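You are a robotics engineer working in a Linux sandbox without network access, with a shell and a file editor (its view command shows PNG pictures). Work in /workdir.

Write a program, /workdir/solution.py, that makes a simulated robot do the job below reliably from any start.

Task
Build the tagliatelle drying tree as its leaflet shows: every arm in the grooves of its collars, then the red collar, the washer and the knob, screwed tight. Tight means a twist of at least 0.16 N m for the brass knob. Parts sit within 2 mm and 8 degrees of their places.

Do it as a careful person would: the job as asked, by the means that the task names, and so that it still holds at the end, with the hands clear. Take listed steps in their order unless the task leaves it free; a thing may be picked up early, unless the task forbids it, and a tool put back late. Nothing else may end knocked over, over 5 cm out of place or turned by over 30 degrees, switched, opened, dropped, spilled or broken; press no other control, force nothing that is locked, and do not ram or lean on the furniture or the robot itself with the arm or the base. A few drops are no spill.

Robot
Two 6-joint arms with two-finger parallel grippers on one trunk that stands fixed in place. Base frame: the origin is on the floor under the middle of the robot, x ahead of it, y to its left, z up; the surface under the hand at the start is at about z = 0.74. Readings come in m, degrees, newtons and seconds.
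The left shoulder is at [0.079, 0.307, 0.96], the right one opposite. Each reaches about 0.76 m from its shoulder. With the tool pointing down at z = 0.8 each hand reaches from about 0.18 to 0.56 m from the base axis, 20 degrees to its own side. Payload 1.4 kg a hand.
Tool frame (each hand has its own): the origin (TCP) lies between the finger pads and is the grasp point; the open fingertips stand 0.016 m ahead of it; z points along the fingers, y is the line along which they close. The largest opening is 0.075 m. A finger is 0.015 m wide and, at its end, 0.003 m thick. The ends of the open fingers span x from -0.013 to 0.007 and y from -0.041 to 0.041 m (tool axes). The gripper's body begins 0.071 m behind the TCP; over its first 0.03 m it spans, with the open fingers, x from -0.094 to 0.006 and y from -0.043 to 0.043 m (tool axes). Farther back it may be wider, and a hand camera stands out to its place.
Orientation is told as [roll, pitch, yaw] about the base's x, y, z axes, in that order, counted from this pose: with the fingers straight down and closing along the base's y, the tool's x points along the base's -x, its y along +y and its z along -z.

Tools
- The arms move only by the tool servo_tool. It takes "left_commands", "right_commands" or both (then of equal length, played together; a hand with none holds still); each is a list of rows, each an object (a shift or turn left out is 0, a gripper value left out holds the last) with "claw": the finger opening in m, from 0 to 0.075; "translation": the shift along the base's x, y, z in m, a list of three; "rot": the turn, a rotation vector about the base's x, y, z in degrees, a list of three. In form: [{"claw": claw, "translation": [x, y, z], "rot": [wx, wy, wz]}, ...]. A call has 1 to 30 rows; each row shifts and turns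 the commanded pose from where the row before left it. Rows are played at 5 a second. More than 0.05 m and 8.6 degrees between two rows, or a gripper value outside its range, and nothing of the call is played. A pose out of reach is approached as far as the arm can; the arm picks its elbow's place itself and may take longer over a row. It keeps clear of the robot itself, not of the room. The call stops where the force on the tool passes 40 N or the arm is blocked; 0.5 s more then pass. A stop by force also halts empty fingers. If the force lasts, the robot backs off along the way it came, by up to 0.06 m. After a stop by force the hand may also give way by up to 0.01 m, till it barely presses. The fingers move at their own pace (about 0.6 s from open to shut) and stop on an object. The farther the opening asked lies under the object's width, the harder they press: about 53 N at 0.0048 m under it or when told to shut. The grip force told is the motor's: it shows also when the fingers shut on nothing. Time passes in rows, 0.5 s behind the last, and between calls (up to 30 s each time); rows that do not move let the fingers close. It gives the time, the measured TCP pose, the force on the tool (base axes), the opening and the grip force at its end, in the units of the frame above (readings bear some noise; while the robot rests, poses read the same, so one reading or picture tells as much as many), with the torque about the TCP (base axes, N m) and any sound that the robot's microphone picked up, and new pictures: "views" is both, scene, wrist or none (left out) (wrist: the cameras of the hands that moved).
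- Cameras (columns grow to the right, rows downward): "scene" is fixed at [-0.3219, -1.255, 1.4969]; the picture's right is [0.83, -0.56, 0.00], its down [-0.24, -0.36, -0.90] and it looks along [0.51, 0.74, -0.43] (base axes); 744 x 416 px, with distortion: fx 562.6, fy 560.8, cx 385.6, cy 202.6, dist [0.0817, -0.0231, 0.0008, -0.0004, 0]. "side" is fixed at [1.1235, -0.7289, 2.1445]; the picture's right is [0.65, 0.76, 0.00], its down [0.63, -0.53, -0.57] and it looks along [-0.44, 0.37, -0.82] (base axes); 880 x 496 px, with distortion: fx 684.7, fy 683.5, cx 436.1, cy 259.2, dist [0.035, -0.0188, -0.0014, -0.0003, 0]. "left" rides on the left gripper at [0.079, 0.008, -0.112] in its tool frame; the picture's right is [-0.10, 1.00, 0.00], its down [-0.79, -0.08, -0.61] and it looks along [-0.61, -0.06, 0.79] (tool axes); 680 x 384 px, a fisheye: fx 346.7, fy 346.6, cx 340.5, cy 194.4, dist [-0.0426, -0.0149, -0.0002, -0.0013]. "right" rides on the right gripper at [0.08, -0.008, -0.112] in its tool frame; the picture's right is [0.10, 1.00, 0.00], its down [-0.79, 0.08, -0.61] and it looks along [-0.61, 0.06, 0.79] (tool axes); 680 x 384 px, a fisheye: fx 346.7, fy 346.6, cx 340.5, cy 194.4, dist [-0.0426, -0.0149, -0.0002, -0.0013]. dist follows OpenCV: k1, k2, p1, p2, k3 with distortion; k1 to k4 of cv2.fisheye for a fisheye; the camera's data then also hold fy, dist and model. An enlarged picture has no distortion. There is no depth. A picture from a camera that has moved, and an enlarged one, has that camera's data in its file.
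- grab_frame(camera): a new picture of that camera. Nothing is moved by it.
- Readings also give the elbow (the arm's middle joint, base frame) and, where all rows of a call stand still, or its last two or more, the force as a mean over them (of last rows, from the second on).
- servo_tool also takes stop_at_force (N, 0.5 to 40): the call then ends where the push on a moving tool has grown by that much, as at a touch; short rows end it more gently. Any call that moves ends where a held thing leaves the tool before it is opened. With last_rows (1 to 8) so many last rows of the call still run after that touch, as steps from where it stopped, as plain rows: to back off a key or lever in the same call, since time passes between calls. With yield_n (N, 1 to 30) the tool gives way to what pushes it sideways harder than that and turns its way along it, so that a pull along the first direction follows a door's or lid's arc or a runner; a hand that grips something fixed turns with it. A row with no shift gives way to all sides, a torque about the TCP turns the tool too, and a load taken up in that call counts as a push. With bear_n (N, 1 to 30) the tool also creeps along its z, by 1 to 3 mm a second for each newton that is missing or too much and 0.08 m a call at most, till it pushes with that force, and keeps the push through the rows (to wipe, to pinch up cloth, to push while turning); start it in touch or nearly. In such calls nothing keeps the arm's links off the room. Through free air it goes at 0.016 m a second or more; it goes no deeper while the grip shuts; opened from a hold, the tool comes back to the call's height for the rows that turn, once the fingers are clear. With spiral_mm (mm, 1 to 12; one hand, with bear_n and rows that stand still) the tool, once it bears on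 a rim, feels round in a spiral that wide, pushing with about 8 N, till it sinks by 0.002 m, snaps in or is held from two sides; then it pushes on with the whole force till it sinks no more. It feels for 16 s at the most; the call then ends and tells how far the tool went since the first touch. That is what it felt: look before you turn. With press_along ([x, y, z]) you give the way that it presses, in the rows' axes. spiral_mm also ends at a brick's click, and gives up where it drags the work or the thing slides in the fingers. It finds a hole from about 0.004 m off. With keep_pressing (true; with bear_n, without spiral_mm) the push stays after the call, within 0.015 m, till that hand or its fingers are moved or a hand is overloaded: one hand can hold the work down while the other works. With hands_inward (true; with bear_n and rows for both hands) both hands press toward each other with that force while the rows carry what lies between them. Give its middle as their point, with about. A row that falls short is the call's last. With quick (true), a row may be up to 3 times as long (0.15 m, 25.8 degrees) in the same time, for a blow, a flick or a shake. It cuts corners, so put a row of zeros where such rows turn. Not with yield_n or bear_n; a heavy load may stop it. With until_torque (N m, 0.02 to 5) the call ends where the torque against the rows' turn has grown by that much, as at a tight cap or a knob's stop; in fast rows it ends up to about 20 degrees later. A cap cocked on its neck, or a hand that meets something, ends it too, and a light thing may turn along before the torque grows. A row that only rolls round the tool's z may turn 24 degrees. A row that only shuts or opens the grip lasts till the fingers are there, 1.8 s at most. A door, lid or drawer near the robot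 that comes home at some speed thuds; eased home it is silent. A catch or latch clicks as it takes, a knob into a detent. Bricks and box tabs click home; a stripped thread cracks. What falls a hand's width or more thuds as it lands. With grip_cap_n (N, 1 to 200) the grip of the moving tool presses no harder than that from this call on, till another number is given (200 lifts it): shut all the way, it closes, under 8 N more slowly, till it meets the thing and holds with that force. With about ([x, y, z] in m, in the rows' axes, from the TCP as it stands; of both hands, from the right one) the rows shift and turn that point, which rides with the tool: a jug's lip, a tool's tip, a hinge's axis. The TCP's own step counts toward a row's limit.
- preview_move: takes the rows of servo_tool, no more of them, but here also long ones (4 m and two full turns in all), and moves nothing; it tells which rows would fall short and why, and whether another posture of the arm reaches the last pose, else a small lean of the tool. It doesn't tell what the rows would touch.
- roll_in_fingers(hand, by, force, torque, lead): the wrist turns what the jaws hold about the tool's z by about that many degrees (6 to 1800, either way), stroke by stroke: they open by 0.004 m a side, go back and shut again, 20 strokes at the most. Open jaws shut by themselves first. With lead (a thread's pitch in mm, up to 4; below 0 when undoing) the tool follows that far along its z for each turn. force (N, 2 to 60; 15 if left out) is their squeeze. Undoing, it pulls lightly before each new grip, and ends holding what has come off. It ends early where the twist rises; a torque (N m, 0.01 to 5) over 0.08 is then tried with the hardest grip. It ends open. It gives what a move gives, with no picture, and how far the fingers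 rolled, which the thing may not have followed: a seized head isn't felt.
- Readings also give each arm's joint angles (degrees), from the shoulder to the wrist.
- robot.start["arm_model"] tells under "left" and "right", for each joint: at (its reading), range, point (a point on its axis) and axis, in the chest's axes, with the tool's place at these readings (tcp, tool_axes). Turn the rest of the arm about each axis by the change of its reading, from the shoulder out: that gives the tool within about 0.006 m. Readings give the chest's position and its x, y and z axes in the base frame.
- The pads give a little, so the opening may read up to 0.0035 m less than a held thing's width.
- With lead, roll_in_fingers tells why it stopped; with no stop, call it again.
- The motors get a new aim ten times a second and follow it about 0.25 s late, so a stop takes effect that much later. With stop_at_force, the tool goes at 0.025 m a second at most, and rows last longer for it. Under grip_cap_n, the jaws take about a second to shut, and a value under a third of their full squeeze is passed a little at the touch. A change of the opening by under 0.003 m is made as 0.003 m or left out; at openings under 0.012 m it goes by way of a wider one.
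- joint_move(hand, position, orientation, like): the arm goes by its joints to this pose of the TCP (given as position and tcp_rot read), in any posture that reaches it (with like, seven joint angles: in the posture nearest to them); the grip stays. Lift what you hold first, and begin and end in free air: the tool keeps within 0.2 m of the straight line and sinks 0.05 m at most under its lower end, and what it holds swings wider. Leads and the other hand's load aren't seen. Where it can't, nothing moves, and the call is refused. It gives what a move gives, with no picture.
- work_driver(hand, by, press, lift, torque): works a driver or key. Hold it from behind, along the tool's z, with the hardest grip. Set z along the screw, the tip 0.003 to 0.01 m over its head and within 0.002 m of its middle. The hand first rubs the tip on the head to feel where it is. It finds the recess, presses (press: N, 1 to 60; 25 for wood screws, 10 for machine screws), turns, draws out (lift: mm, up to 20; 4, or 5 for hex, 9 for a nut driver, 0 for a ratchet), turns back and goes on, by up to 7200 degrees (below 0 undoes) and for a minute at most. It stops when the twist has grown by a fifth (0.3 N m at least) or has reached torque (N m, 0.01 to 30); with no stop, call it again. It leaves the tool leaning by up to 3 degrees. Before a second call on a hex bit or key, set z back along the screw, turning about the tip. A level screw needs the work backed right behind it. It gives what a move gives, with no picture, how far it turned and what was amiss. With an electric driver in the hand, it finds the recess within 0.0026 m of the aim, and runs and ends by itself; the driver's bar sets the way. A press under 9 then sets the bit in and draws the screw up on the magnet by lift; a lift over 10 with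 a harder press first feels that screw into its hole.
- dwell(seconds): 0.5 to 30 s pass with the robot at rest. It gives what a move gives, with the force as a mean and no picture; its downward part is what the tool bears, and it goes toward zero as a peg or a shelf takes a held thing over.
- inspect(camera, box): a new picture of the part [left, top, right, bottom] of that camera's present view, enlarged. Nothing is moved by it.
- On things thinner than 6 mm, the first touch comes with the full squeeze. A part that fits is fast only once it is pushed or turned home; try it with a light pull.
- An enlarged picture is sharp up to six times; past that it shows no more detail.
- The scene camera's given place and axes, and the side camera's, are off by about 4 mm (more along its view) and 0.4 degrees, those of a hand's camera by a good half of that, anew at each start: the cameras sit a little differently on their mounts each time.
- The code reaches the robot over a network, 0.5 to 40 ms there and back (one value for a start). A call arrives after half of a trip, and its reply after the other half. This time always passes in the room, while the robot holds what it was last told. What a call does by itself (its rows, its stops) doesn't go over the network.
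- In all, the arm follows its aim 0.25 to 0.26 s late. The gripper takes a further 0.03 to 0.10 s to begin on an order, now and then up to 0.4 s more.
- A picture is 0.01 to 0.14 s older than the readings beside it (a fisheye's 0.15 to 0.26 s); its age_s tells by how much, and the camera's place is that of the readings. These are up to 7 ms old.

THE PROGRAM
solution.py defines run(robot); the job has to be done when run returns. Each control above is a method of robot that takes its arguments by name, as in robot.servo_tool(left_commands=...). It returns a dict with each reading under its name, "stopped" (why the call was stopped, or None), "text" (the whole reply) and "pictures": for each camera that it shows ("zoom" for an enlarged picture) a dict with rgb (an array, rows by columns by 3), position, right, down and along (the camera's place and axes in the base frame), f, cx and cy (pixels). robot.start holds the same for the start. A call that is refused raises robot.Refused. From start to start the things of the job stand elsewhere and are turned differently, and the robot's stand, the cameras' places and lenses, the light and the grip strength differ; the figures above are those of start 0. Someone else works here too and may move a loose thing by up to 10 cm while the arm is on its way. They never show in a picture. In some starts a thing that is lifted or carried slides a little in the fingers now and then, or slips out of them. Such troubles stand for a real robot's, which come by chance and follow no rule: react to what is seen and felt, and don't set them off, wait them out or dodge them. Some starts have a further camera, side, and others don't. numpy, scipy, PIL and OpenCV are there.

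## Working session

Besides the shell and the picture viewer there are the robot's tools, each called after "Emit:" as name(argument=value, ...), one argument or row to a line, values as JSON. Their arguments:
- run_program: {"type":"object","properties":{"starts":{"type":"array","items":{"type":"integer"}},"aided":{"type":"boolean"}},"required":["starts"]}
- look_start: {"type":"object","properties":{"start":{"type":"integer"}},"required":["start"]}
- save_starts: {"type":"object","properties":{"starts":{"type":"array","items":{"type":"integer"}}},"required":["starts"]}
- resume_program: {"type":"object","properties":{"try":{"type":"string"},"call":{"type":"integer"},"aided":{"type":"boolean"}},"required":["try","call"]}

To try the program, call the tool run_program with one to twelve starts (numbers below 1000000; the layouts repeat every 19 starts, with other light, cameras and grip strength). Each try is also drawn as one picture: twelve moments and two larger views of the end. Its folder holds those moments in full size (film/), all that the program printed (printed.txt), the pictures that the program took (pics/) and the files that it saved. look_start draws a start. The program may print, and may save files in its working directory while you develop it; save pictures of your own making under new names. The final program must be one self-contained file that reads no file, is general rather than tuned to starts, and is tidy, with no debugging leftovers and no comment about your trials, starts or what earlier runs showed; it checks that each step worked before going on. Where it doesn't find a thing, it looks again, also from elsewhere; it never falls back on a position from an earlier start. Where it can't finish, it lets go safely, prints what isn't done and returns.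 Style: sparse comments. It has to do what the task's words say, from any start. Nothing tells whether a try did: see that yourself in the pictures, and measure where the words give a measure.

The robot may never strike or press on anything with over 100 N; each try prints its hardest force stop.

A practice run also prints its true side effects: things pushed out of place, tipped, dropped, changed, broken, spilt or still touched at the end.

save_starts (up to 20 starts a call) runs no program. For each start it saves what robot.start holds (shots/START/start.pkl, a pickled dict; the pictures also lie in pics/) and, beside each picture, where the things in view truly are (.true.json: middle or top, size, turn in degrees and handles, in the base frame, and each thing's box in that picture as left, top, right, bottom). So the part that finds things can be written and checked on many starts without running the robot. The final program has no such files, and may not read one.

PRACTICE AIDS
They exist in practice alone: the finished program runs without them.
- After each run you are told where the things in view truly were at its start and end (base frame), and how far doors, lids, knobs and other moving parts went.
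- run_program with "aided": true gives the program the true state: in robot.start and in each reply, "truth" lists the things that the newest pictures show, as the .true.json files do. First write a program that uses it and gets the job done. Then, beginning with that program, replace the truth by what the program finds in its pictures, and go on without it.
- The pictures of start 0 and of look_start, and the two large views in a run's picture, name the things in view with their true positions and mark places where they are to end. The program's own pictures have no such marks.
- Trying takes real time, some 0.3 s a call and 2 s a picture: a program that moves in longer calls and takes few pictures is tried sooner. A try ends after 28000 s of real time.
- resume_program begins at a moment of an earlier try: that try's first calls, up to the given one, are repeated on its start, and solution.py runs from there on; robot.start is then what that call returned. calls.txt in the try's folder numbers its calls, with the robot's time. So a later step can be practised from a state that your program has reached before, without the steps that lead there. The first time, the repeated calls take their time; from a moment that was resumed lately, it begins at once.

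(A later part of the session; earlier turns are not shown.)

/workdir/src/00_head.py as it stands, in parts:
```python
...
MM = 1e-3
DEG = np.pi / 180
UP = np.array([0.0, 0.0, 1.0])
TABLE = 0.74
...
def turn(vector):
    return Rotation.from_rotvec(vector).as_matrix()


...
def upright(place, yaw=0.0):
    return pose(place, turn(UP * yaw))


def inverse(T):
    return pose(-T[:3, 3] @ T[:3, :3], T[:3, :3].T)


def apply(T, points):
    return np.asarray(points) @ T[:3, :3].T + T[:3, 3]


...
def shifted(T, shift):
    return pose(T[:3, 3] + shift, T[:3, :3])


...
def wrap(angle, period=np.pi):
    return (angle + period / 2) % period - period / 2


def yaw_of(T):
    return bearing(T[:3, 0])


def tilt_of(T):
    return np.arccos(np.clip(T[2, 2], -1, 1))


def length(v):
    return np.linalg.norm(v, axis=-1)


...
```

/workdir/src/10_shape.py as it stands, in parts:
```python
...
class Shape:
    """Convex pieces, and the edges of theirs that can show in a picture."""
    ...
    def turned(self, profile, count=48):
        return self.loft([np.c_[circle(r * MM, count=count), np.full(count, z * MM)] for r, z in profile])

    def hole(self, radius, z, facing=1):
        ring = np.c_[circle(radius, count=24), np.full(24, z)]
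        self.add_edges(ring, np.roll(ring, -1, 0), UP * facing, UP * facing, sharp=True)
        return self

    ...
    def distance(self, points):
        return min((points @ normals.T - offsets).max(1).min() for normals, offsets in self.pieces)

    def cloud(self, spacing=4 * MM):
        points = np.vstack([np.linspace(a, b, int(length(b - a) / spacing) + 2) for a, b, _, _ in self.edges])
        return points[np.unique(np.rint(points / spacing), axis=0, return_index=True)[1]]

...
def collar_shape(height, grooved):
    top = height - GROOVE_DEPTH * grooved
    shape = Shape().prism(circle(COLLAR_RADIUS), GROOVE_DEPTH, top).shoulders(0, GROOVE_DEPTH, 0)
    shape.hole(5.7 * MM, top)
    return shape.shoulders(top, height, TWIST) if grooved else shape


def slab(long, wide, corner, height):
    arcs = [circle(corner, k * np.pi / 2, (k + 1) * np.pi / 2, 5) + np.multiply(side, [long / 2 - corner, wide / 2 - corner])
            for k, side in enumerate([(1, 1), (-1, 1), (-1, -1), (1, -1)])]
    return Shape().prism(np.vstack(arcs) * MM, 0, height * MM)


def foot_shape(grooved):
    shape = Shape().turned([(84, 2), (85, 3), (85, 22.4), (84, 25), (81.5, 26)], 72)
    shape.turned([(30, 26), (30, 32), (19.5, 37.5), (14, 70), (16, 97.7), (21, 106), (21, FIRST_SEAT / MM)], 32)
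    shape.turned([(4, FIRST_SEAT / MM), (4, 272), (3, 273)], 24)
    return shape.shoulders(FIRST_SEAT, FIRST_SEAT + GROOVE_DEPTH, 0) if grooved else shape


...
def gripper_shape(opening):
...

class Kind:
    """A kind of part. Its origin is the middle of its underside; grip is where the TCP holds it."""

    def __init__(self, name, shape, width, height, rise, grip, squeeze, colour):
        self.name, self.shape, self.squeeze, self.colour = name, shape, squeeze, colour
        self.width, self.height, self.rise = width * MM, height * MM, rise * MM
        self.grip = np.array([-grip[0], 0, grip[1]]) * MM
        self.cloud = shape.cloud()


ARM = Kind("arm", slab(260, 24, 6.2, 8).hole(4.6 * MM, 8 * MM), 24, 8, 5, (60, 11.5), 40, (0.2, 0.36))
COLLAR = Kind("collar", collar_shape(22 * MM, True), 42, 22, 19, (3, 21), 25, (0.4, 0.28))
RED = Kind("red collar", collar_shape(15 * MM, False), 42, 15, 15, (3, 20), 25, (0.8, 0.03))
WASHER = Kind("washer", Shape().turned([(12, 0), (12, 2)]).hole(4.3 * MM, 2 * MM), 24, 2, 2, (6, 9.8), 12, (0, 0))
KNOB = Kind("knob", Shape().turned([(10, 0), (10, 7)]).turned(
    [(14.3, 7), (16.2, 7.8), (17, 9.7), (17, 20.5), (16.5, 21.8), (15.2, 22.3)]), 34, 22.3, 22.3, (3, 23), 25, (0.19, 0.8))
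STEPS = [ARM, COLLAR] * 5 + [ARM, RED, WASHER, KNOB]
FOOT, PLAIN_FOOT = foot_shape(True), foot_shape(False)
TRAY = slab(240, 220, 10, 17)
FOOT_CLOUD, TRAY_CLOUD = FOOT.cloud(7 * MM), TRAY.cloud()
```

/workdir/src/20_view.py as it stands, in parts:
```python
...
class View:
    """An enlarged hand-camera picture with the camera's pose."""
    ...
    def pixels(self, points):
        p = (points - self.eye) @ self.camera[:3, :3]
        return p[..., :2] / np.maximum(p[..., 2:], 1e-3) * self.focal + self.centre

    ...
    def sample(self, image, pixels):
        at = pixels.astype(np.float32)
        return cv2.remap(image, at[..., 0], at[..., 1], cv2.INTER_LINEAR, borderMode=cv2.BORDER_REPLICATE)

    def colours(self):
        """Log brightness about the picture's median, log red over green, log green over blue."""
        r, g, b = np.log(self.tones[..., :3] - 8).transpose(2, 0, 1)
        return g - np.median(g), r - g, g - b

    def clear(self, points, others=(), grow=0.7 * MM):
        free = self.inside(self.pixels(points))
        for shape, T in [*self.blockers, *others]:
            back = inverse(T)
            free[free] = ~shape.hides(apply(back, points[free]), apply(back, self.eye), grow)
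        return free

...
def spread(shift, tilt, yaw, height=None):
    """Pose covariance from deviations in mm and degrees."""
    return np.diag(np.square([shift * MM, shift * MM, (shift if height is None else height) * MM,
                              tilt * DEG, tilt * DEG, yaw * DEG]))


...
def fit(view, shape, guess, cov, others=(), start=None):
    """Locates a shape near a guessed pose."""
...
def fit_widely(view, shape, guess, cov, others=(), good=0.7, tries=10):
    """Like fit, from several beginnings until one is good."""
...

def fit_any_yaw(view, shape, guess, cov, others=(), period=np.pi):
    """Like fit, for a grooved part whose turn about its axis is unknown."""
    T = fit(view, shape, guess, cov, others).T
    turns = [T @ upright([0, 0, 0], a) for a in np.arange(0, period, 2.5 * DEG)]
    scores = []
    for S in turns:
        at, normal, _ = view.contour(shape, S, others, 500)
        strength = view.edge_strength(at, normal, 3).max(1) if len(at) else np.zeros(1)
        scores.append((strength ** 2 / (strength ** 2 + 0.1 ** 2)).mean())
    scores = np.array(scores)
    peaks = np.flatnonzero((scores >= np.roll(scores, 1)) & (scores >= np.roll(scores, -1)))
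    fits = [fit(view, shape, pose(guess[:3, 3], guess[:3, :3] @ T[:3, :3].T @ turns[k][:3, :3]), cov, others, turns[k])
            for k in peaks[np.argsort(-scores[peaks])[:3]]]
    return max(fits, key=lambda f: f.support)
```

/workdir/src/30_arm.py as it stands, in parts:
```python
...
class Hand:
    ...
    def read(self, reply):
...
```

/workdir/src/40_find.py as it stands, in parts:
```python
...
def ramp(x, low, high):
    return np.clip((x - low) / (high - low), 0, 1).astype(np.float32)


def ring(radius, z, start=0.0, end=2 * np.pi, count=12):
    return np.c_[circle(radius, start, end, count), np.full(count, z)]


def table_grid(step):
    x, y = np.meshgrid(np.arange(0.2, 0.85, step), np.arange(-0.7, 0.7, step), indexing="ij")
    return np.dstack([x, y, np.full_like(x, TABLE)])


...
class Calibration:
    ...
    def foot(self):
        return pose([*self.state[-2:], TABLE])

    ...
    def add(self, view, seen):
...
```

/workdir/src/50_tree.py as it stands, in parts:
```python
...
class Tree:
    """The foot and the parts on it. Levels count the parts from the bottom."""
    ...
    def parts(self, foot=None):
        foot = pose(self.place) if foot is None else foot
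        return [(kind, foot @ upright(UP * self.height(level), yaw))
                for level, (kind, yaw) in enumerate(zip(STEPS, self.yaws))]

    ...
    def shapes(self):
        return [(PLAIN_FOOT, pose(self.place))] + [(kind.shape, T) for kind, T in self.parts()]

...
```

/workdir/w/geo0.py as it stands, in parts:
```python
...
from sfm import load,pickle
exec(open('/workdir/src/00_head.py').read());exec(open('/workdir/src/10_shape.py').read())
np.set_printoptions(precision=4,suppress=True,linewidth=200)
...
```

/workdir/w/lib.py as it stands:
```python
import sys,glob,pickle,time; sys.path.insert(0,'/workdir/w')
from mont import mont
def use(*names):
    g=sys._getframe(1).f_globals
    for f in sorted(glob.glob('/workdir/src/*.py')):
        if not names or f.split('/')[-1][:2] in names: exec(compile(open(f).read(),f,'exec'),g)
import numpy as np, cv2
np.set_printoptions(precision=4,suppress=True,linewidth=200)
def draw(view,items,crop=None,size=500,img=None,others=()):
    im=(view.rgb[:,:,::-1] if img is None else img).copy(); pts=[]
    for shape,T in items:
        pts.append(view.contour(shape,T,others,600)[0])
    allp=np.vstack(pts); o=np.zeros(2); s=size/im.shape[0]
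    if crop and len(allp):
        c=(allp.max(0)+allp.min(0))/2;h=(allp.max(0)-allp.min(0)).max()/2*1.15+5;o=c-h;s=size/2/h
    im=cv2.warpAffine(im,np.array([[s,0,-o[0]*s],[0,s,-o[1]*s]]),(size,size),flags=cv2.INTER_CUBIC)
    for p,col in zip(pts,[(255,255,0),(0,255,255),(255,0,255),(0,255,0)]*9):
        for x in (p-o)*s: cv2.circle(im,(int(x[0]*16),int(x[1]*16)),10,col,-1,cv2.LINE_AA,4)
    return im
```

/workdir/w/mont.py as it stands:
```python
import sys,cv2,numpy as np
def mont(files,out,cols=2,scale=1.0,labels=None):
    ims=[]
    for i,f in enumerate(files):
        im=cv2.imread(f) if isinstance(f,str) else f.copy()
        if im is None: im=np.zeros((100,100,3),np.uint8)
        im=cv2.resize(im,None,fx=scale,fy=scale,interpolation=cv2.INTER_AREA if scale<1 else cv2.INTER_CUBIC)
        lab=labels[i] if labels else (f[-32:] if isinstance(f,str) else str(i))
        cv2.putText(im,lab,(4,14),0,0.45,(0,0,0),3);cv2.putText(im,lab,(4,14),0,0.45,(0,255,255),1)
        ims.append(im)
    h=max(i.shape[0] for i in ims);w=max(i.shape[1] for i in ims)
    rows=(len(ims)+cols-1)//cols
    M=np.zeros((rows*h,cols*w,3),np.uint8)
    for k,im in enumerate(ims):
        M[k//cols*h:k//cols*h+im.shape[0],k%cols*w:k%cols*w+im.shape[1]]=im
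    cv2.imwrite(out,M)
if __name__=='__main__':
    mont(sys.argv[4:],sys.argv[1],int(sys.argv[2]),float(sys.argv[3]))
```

View /workdir/w/m1.png

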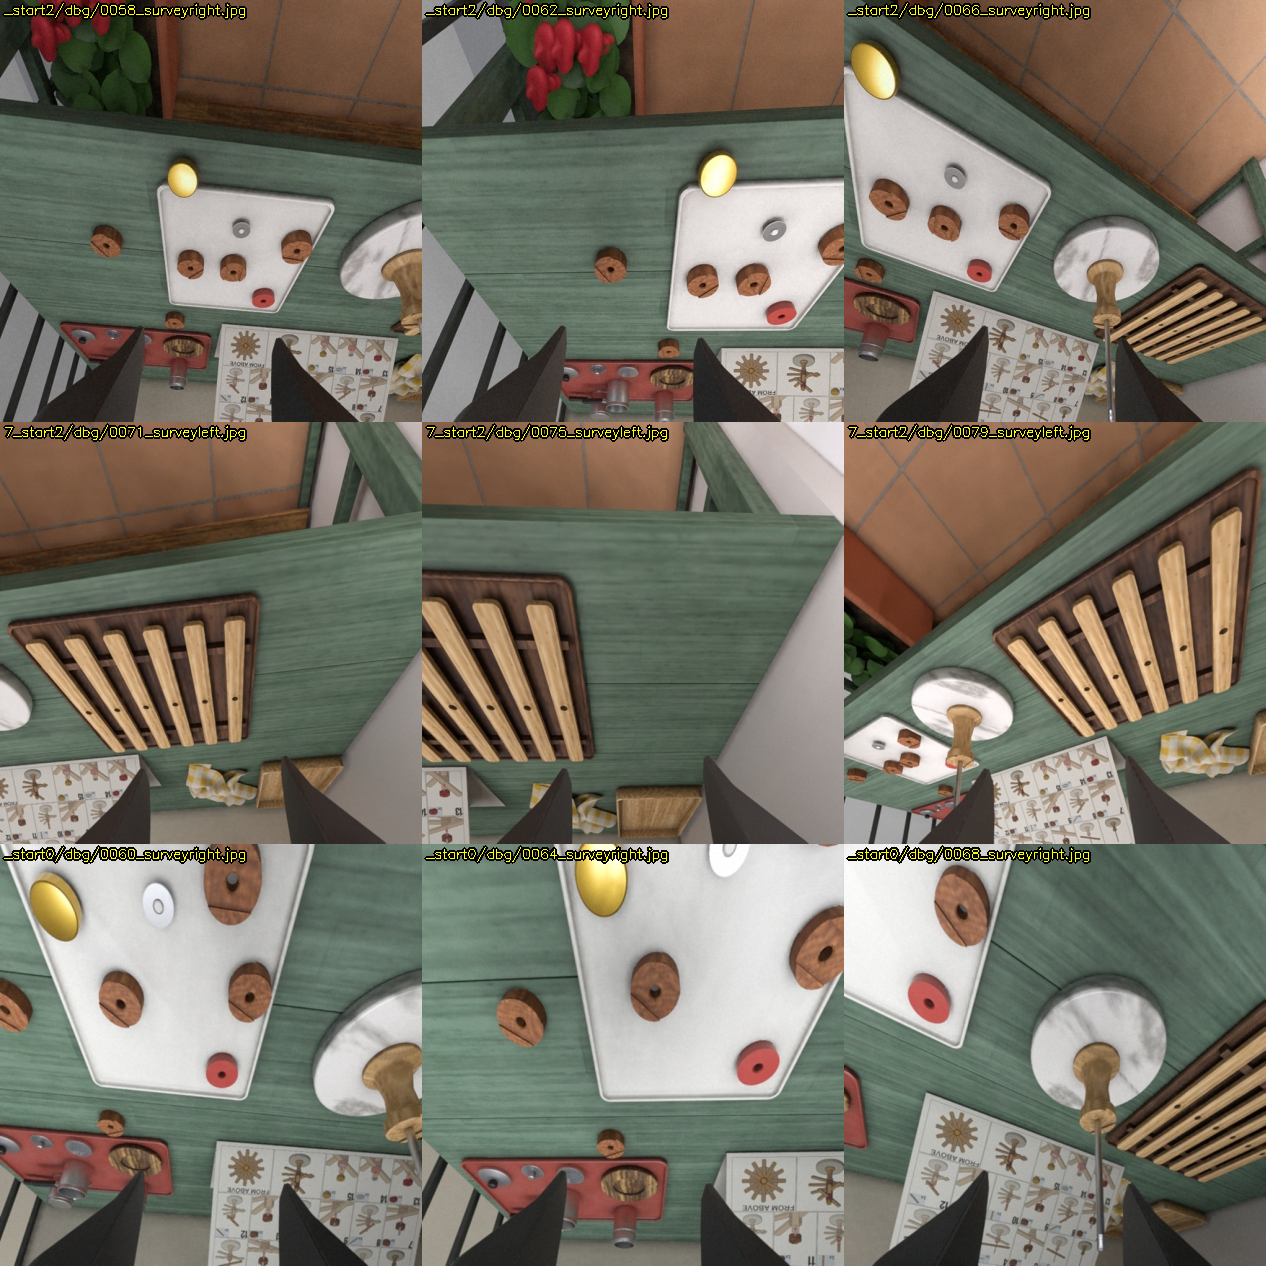

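```bash
cd /workdir; cat > w/ds.py <<'E'
from lib import *
use('00','10','20','40')
K={'drying arm':ARM,'grooved collar':COLLAR,'red top collar':RED,'wide washer':WASHER,'brass knob':KNOB}
def load(f):
    d=pickle.load(open(f,'rb'));v=View(cv2.imdecode(d['jpg'],1),d['focal'],d['centre'],d['camera']);v.blockers=[(gripper_shape(d['opening']),d['tool'])];v.d=d;v.name=f
    v.parts=[];foot=[t for t in d['truth'] or [] if 'marble' in t['name']]
    off=d['tree']['place'][:2]-foot[0]['centre'][:2] if foot and d['tree'] else 0
    for t in d['truth'] or []:
        if t['name'] in K:
            k=K[t['name']];T=upright([*t['centre'][:2],t['foot_top_z'][0]],(t['yaw']-15*(k is COLLAR))*DEG);T[:2,3]+=off;v.parts.append((k,T))
    return v
E
cat > w/t1.py <<'E'
from ds import *
S={k.name:[] for k in STEPS};tab=[]
for f in sorted(glob.glob('../runs/017_*/views/*survey*.pkl')):
    v=load(f);c=np.dstack(v.colours());m=(c[...,1]<-.06)&(c[...,0]>-1);t=np.median(c[m],0);tab.append(t)
    for k,T in v.parts:
        p=apply(T,np.c_[np.linspace(-.11,.11,12),np.zeros(12),np.full(12,.008)] if k is ARM else ring(k.width*.32,k.height))
        if v.clear(p).all(): S[k.name].append(np.median(v.sample(c,v.pixels(p)[None])[0],0)-t)
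print('table',np.percentile(tab,[0,5,50,95,100],axis=0).T.round(2))
for n,s in S.items(): print(n,len(s),'\n',np.percentile(s,[0,5,50,95,100],axis=0).T.round(2))
E
cd w; python3 t1.py
```

```text
table [[-0.1  -0.07 -0.02  0.04  0.09]
 [-0.21 -0.2  -0.16 -0.13 -0.1 ]
 [ 0.07  0.08  0.14  0.18  0.19]]
arm 174 
 [[0.11 0.25 0.43 0.59 0.68]
 [0.33 0.34 0.36 0.39 0.41]
 [0.13 0.16 0.18 0.21 0.22]]
collar 183 
 [[-0.33 -0.19 -0.08  0.13  0.37]
 [ 0.19  0.39  0.55  0.59  0.6 ]
 [ 0.01  0.1   0.19  0.23  0.25]]
red collar 43 
 [[-0.36 -0.33 -0.27  0.12  0.53]
 [ 0.37  0.49  0.96  1.01  1.02]
 [-0.1  -0.08 -0.05  0.    0.16]]
washer 28 
 [[ 0.19  0.25  0.46  0.68  0.71]
 [ 0.15  0.15  0.16  0.18  0.19]
 [-0.17 -0.16 -0.15 -0.13 -0.08]]
knob 26 
 [[-0.14 -0.04  0.2   0.81  0.84]
 [ 0.15  0.21  0.37  0.38  0.38]
 [ 0.06  0.26  0.78  0.82  0.82]]
```

```bash
cd /workdir; python3 - <<'E'
import re
p='src/10_shape.py';s=open(p).read()
a=s.index('class Kind:');
s=s[:a]+'''class Kind:
    """A kind of part. Its origin is the middle of its underside; grip is where the TCP holds it.

    tint gives the ranges of its log brightness, red over green and green over blue against the table's.
    """

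    def __init__(self, name, shape, size, rise, grip, squeeze, tint):
        self.name, self.shape, self.squeeze, self.tint = name, shape, squeeze, np.array(tint).T
        self.long, self.width, self.height = np.multiply(size, MM)
        self.rise, self.grip = rise * MM, np.array([-grip[0], 0, grip[1]]) * MM
        self.cloud = shape.cloud()


WHITE = [(0.1, 2), (0.08, 0.24), (-0.24, -0.05)]
ARM = Kind("arm", slab(260, 24, 6.2, 8).hole(4.6 * MM, 8 * MM), (260, 24, 8), 5, (60, 11.5), 40,
           [(0.05, 1.2), (0.28, 0.44), (0.1, 0.32)])
COLLAR = Kind("collar", collar_shape(22 * MM, True), (42, 42, 22), 19, (3, 21), 25,
              [(-1.2, 0.4), (0.46, 0.72), (0.1, 0.36)])
RED = Kind("red collar", collar_shape(15 * MM, False), (42, 42, 15), 15, (3, 20), 25,
           [(-1.5, 0.5), (0.78, 1.5), (-0.2, 0.12)])
WASHER = Kind("washer", Shape().turned([(12, 0), (12, 2)]).hole(4.3 * MM, 2 * MM), (24, 24, 2), 2, (6, 9.8), 12,
              [(-0.6, 2), *WHITE[1:]])
KNOB = Kind("knob", Shape().turned([(10, 0), (10, 7)]).turned(
    [(14.3, 7), (16.2, 7.8), (17, 9.7), (17, 20.5), (16.5, 21.8), (15.2, 22.3)]), (34, 34, 22.3), 22.3, (3, 23), 25,
    [(-1, 2), (0.12, 0.5), (0.3, 1.3)])
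TRAY = Kind("tray", slab(240, 220, 10, 17), (240, 220, 17), 0, (0, 0), 0, WHITE)
TRAY.cloud = np.vstack([TRAY.cloud, slab(233, 213, 7, 17).cloud()])
STEPS = [ARM, COLLAR] * 5 + [ARM, RED, WASHER, KNOB]
FOOT, PLAIN_FOOT = foot_shape(True), foot_shape(False)
FOOT_CLOUD = FOOT.cloud(7 * MM)
'''
open(p,'w').write(s)
p='src/20_view.py';s=open(p).read()
s=s.replace('''def fit_any_yaw(view, shape, guess, cov, others=(), period=np.pi):
    """Like fit, for a grooved part whose turn about its axis is unknown."""
    T = fit(view, shape, guess, cov, others).T
    turns = [T @ upright([0, 0, 0], a) for a in np.arange(0, period, 2.5 * DEG)]
''','''def fit_any_yaw(view, shape, guess, cov, others=(), step=2.5 * DEG):
    """Like fit, for a part whose turn about its axis is unknown."""
    T = fit(view, shape, guess, cov, others).T
    turns = [T @ upright([0, 0, 0], a) for a in np.arange(0, np.pi, step)]
''')
open(p,'w').write(s)
E
cat > src/45_spot.py <<'E'
class Layout:
    """A wide picture laid flat on the table, in which the loose things are looked for."""

    def __init__(self, view, others):
        self.view, self.others, self.step = view, others, 2.5 * MM
        colours = np.dstack(view.colours())
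        table = colours[(colours[..., 1] < -0.06) & (colours[..., 0] > -1)]
        self.tints = colours - (np.median(table, 0) if len(table) > 3000 else np.float32([-0.4, -0.16, 0.14]))
        self.grid = table_grid(self.step) + UP * 15 * MM
        coarse = self.grid[::4, ::4]
        known = view.clear(coarse.reshape(-1, 3), others).reshape(coarse.shape[:2]).astype(np.uint8)
        self.known = cv2.resize(cv2.erode(known, np.ones((2, 2))), self.grid.shape[1::-1]) > 0

    def match(self, kind):
        tint = self.view.sample(self.tints, self.view.pixels(self.grid))
        return ramp(length(tint - np.clip(tint, *kind.tint)), 0.06, 0)

    def patches(self, kind):
        """How well a patch of the kind's colour and outline stands out at each place, and at which turn."""
        match, round_part = self.match(kind), kind.long == kind.width
        within, outside = np.where(self.known, match, np.float32(0.45)), match * self.known
        span = int((np.hypot(kind.long, kind.width) / 2 + 0.02) / self.step)
        cells = np.moveaxis(np.mgrid[-span:span + 1, -span:span + 1], 0, -1) * self.step
        corner = kind.width / 2 if round_part else 6 * MM
        yaws, scores = np.arange(0, 1 if round_part else 180, 4) * DEG, []
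        mean = lambda image, mask: cv2.filter2D(image, -1, (mask / mask.sum()).astype(np.float32), borderType=cv2.BORDER_CONSTANT)
        for yaw in yaws:
            beyond = np.abs(cells @ turn(UP * yaw)[:2, :2]) - [kind.long / 2 - corner, kind.width / 2 - corner]
            depth = length(np.maximum(beyond, 0)) - corner
            rim = (depth > 7 * MM) & (depth < 15 * MM)
            scores.append(mean(within, depth < -2 * MM) * (1 - mean(outside, rim)))
        return np.max(scores, 0) * self.known, yaws[np.argmax(scores, 0)]

    def rings(self, kind):
        """The same for a flat ring that may be as white as the tray; it is told by its edges."""
        step = self.step / 2
        light = self.view.sample(self.tints[..., 0], self.view.pixels(table_grid(step) + UP * 15 * MM))
        dx, dy = np.gradient(cv2.GaussianBlur(light, (0, 0), 0.7))
        span = int(kind.width / step)
        x, y = np.mgrid[-span:span + 1, -span:span + 1] * step
        band = np.exp(-0.5 * ((np.hypot(x, y) - kind.width / 2) / MM) ** 2)
        band = band / band.sum() / (x * x + y * y + 1e-12)
        steep = dx * dx + dy * dy + 0.02 ** 2
        score = sum(cv2.filter2D(image / steep, -1, (band * kernel).astype(np.float32))
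                    for image, kernel in ((dx * dx - dy * dy, x * x - y * y), (2 * dx * dy, 2 * x * y)))
        score = cv2.dilate(score, np.ones((2, 2)))[::2, ::2] * cv2.blur(self.match(kind), (7, 7)) * self.known
        return 1.5 * score, np.zeros_like(score)

    def find(self, kind):
        """The poses of all things of a kind that the picture shows."""
        view, found = self.view, []
        score, yaws = self.rings(kind) if kind is WASHER else self.patches(kind)
        tops = np.argwhere((score >= cv2.dilate(score, np.ones((13, 13)))) & (score > 0.5))
        for cell in sorted(map(tuple, tops), key=lambda cell: -score[cell])[:3 * max(STEPS.count(kind), 1)]:
            place = self.grid[cell]
            if any(kind.shape.distance(apply(inverse(seen.T), place[None])[:, :] * [1, 1, 0.2]) < 8 * MM for seen in found):
                continue
            ray = (place - view.eye) / (view.eye - place)[2]
            guess = upright(place - UP * kind.height / 2, yaws[cell])
            guess = shifted(guess, ray * (guess[2, 3] - TABLE - {ARM: 14, TRAY: 0, WASHER: 12}.get(kind, 4) * MM))
            cov = spread(4, 5 if kind is KNOB else 0.7, 2.5, 1)
            cov[:3, :3] += np.outer(ray, ray) * ((2 if kind is TRAY else 6) * MM) ** 2
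            seen = fit_widely(view, kind.shape, guess, cov, self.others, good=0.6, tries=3)
            if kind in (COLLAR, RED) and seen.support > 0.35:
                seen = fit_any_yaw(view, kind.shape, seen.T, spread(1.5, 0.7, 3), self.others)
            seen.score = score[cell]  # dev
            if seen.support > MINSUP:  # dev
                found.append(seen)
        return sorted(found, key=lambda seen: -seen.support)
E
cat > w/t1.py <<'E'
from ds import *
use('00','10','20','40','45','50');TREE=[];MINSUP=0.0
import ds
for n in('ARM','COLLAR','RED','WASHER','KNOB'): ds.K.update({k:globals()[n] for k,v in ds.K.items() if v.name==globals()[n].name})
ds.COLLAR=COLLAR
rows=[];t0=time.time()
fs=sorted(glob.glob('../runs/017_*/views/*survey*.pkl'))[int(sys.argv[1])::int(sys.argv[2])]
for f in fs:
    v=load(f);tree=Tree(v.d['tree']['place']);L=Layout(v,tree.shapes())
    for k in (ARM,COLLAR,RED,WASHER,KNOB,TRAY):
        tp=[T for kk,T in v.parts if kk is k]
        if k is TRAY: tp=[upright([*t['centre'][:2],.74],t['yaw']*DEG) for t in v.d['truth'] if t['name']=='collar tray']
        hit=set()
        for s in L.find(k):
            d=[length(T[:2,3]-s.T[:2,3]) for T in tp];i=int(np.argmin(d)) if d else -1
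            ok=i>=0 and d[i]<.02
            if ok: hit.add(i)
            rows.append((f,k.name,ok,s.score,s.support,s.count,length(s.T[:3,3]-v.eye),*((s.T[:3,3]-tp[i][:3,3])*1e3 if ok else s.T[:3,3]),wrap(yaw_of(s.T)-yaw_of(tp[i]))/DEG if ok else 0,tilt_of(s.T)/DEG))
        for i,T in enumerate(tp):
            if i not in hit and v.clear(apply(T,k.cloud),tree.shapes()).mean()>.9: rows.append((f,k.name,None,0,0,0,length(T[:3,3]-v.eye),*T[:3,3],0,0))
print('time',(time.time()-t0)/len(fs));pickle.dump(rows,open(f'/tmp/rows{sys.argv[1]}.pkl','wb'))
E
cat > w/t2.py <<'E'
import pickle,glob,numpy as np
np.set_printoptions(precision=2,suppress=True,linewidth=200)
rows=sum([pickle.load(open(f,'rb')) for f in glob.glob('/tmp/rows?.pkl')],[])
for n in ('arm','collar','red collar','washer','knob','tray'):
    g=np.array([r[3:] for r in rows if r[1]==n and r[2]]);print(n,'true',len(g),'score',np.percentile(g[:,0],[0,5,50]),'sup',np.percentile(g[:,1],[0,5,20,50]),'z',np.percentile(g[:,6],[5,50,95]),'|yaw|',np.percentile(abs(g[:,7]),[50,80,90,100]),'tilt',np.percentile(g[:,8],[50,90,100]))
    b=sorted([r for r in rows if r[1]==n and r[2] is not None and not r[2]],key=lambda r:-r[4]);print('  false',len(b))
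    for r in b[:4]: print('    ',r[0][12:],np.array(r[3:10]))
    b=sorted([r for r in rows if r[1]==n and r[2] is None],key=lambda r:r[6]);print('  missed',len(b))
    for r in b[:3]: print('    ',r[0][12:],np.array(r[6:10]))
E
cd w; export OMP_NUM_THREADS=1 OPENBLAS_NUM_THREADS=1; (python3 t1.py 0 2 & python3 t1.py 1 2; wait); python3 t2.py
```

```text
time 3.937113576465183
time 4.092326826519436
arm true 234 score [0.64 0.76 0.98] sup [0.73 0.8  0.84 0.91] z [-5.07 -1.63  1.49] |yaw| [0.42 0.78 0.91 2.01] tilt [0.71 1.36 2.03]
  false 49
     start10/views/0055_surveyright.pkl [  0.82   0.95 325.     0.55   0.45   0.13   0.76]
     start9/views/0064_surveyleft.pkl [  0.75   0.93 376.     0.44   0.56   0.22   0.75]
     start6/views/0068_surveyright.pkl [  0.73   0.9  375.     0.84   0.53   0.44   0.76]
     start4/views/0055_surveyright.pkl [  0.75   0.88 384.     0.8    0.54   0.39   0.77]
  missed 2
     start11/views/0079_surveyleft.pkl [0.44 0.55 0.28 0.76]
     start11/views/0079_surveyleft.pkl [0.45 0.55 0.38 0.76]
collar true 194 score [0.51 0.69 0.91] sup [0.63 0.66 0.69 0.73] z [-5.74 -1.75  2.46] |yaw| [ 1.98 27.53 61.66 88.88] tilt [0.39 0.91 1.34]
  false 115
     start12/views/0047_surveyright.pkl [  0.51   0.65 275.     0.64   0.8   -0.41   0.75]
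     start3/views/0081_surveyleft.pkl [  0.58   0.61 259.     0.91   0.74  -0.41   0.74]
     start6/views/0068_surveyright.pkl [  0.52   0.6  265.     0.72   0.67   0.21   0.75]
     start2/views/0066_surveyright.pkl [  0.52   0.57 192.     0.68   0.7    0.1    0.74]
  missed 0
red collar true 42 score [0.6  0.76 0.98] sup [0.77 0.8  0.81 0.84] z [-9.74 -5.28 -1.32] |yaw| [10.04 69.5  84.47 89.2 ] tilt [0.61 0.86 1.01]
  false 80
     start12/views/0047_surveyright.pkl [  0.67   0.67 237.     0.61   0.76  -0.37   0.75]
     start2/views/0066_surveyright.pkl [  0.65   0.67 238.     0.67   0.82  -0.32   0.74]
     start12/views/0055_surveyright.pkl [  0.68   0.64 240.     0.62   0.77  -0.37   0.74]
     start11/views/0066_surveyright.pkl [  0.65   0.64 239.     0.62   0.77  -0.32   0.74]
  missed 0
washer true 32 score [0.65 0.76 1.08] sup [0.63 0.65 0.67 0.73] z [-10.78  -2.23  -0.43] |yaw| [89.88 89.96 89.97 90.  ] tilt [0.49 0.72 0.97]
  false 142
     start7/views/0060_surveyleft.pkl [  0.76   0.8  132.     0.71   0.82   0.09   0.76]
     start7/views/0055_surveyright.pkl [  0.62   0.76 356.     0.66   0.83  -0.22   0.75]
     start4/views/0060_surveyleft.pkl [  0.57   0.75 356.     0.79   0.82  -0.09   0.75]
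     start11/views/0066_surveyright.pkl [  0.59   0.75 356.     0.72   0.85  -0.05   0.76]
  missed 0
knob true 27 score [0.56 0.61 0.9 ] sup [0.87 0.87 0.88 0.9 ] z [-9.04 -1.82  0.21] |yaw| [83.24 89.15 89.75 89.95] tilt [ 4.35  7.8  12.07]
  false 137
     start12/views/0055_surveyright.pkl [ 0.53  0.77 95.    0.86  0.82  0.27  0.74]
     start9/views/0064_surveyleft.pkl [  0.6    0.76 234.     0.6    0.82   0.39   0.74]
     start1/views/0064_surveyleft.pkl [  0.59   0.75 235.     0.6    0.82   0.4    0.74]
     start8/views/0060_surveyleft.pkl [  0.71   0.74 263.     0.62   0.78   0.34   0.75]
  missed 2
     start2/views/0062_surveyright.pkl [ 0.34  0.43 -0.36  0.74]
     start2/views/0066_surveyright.pkl [ 0.4   0.43 -0.36  0.74]
tray true 37 score [0.54 0.6  0.73] sup [0.61 0.63 0.72 0.79] z [-6.96 -5.02 -0.53] |yaw| [89.68 89.88 89.95 90.  ] tilt [0.67 1.78 2.3 ]
  false 43
     start10/views/0055_surveyright.pkl [  0.65   0.92 330.     0.4    0.46  -0.3    0.74]
     start8/views/0055_surveyright.pkl [  0.77   0.91 390.     0.41   0.46  -0.28   0.73]
     start6/views/0060_surveyright.pkl [  0.78   0.82 363.     0.45   0.51  -0.2    0.73]
     start6/views/0068_surveyright.pkl [  0.8    0.76 356.     0.44   0.51  -0.2    0.73]
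  missed 0
```

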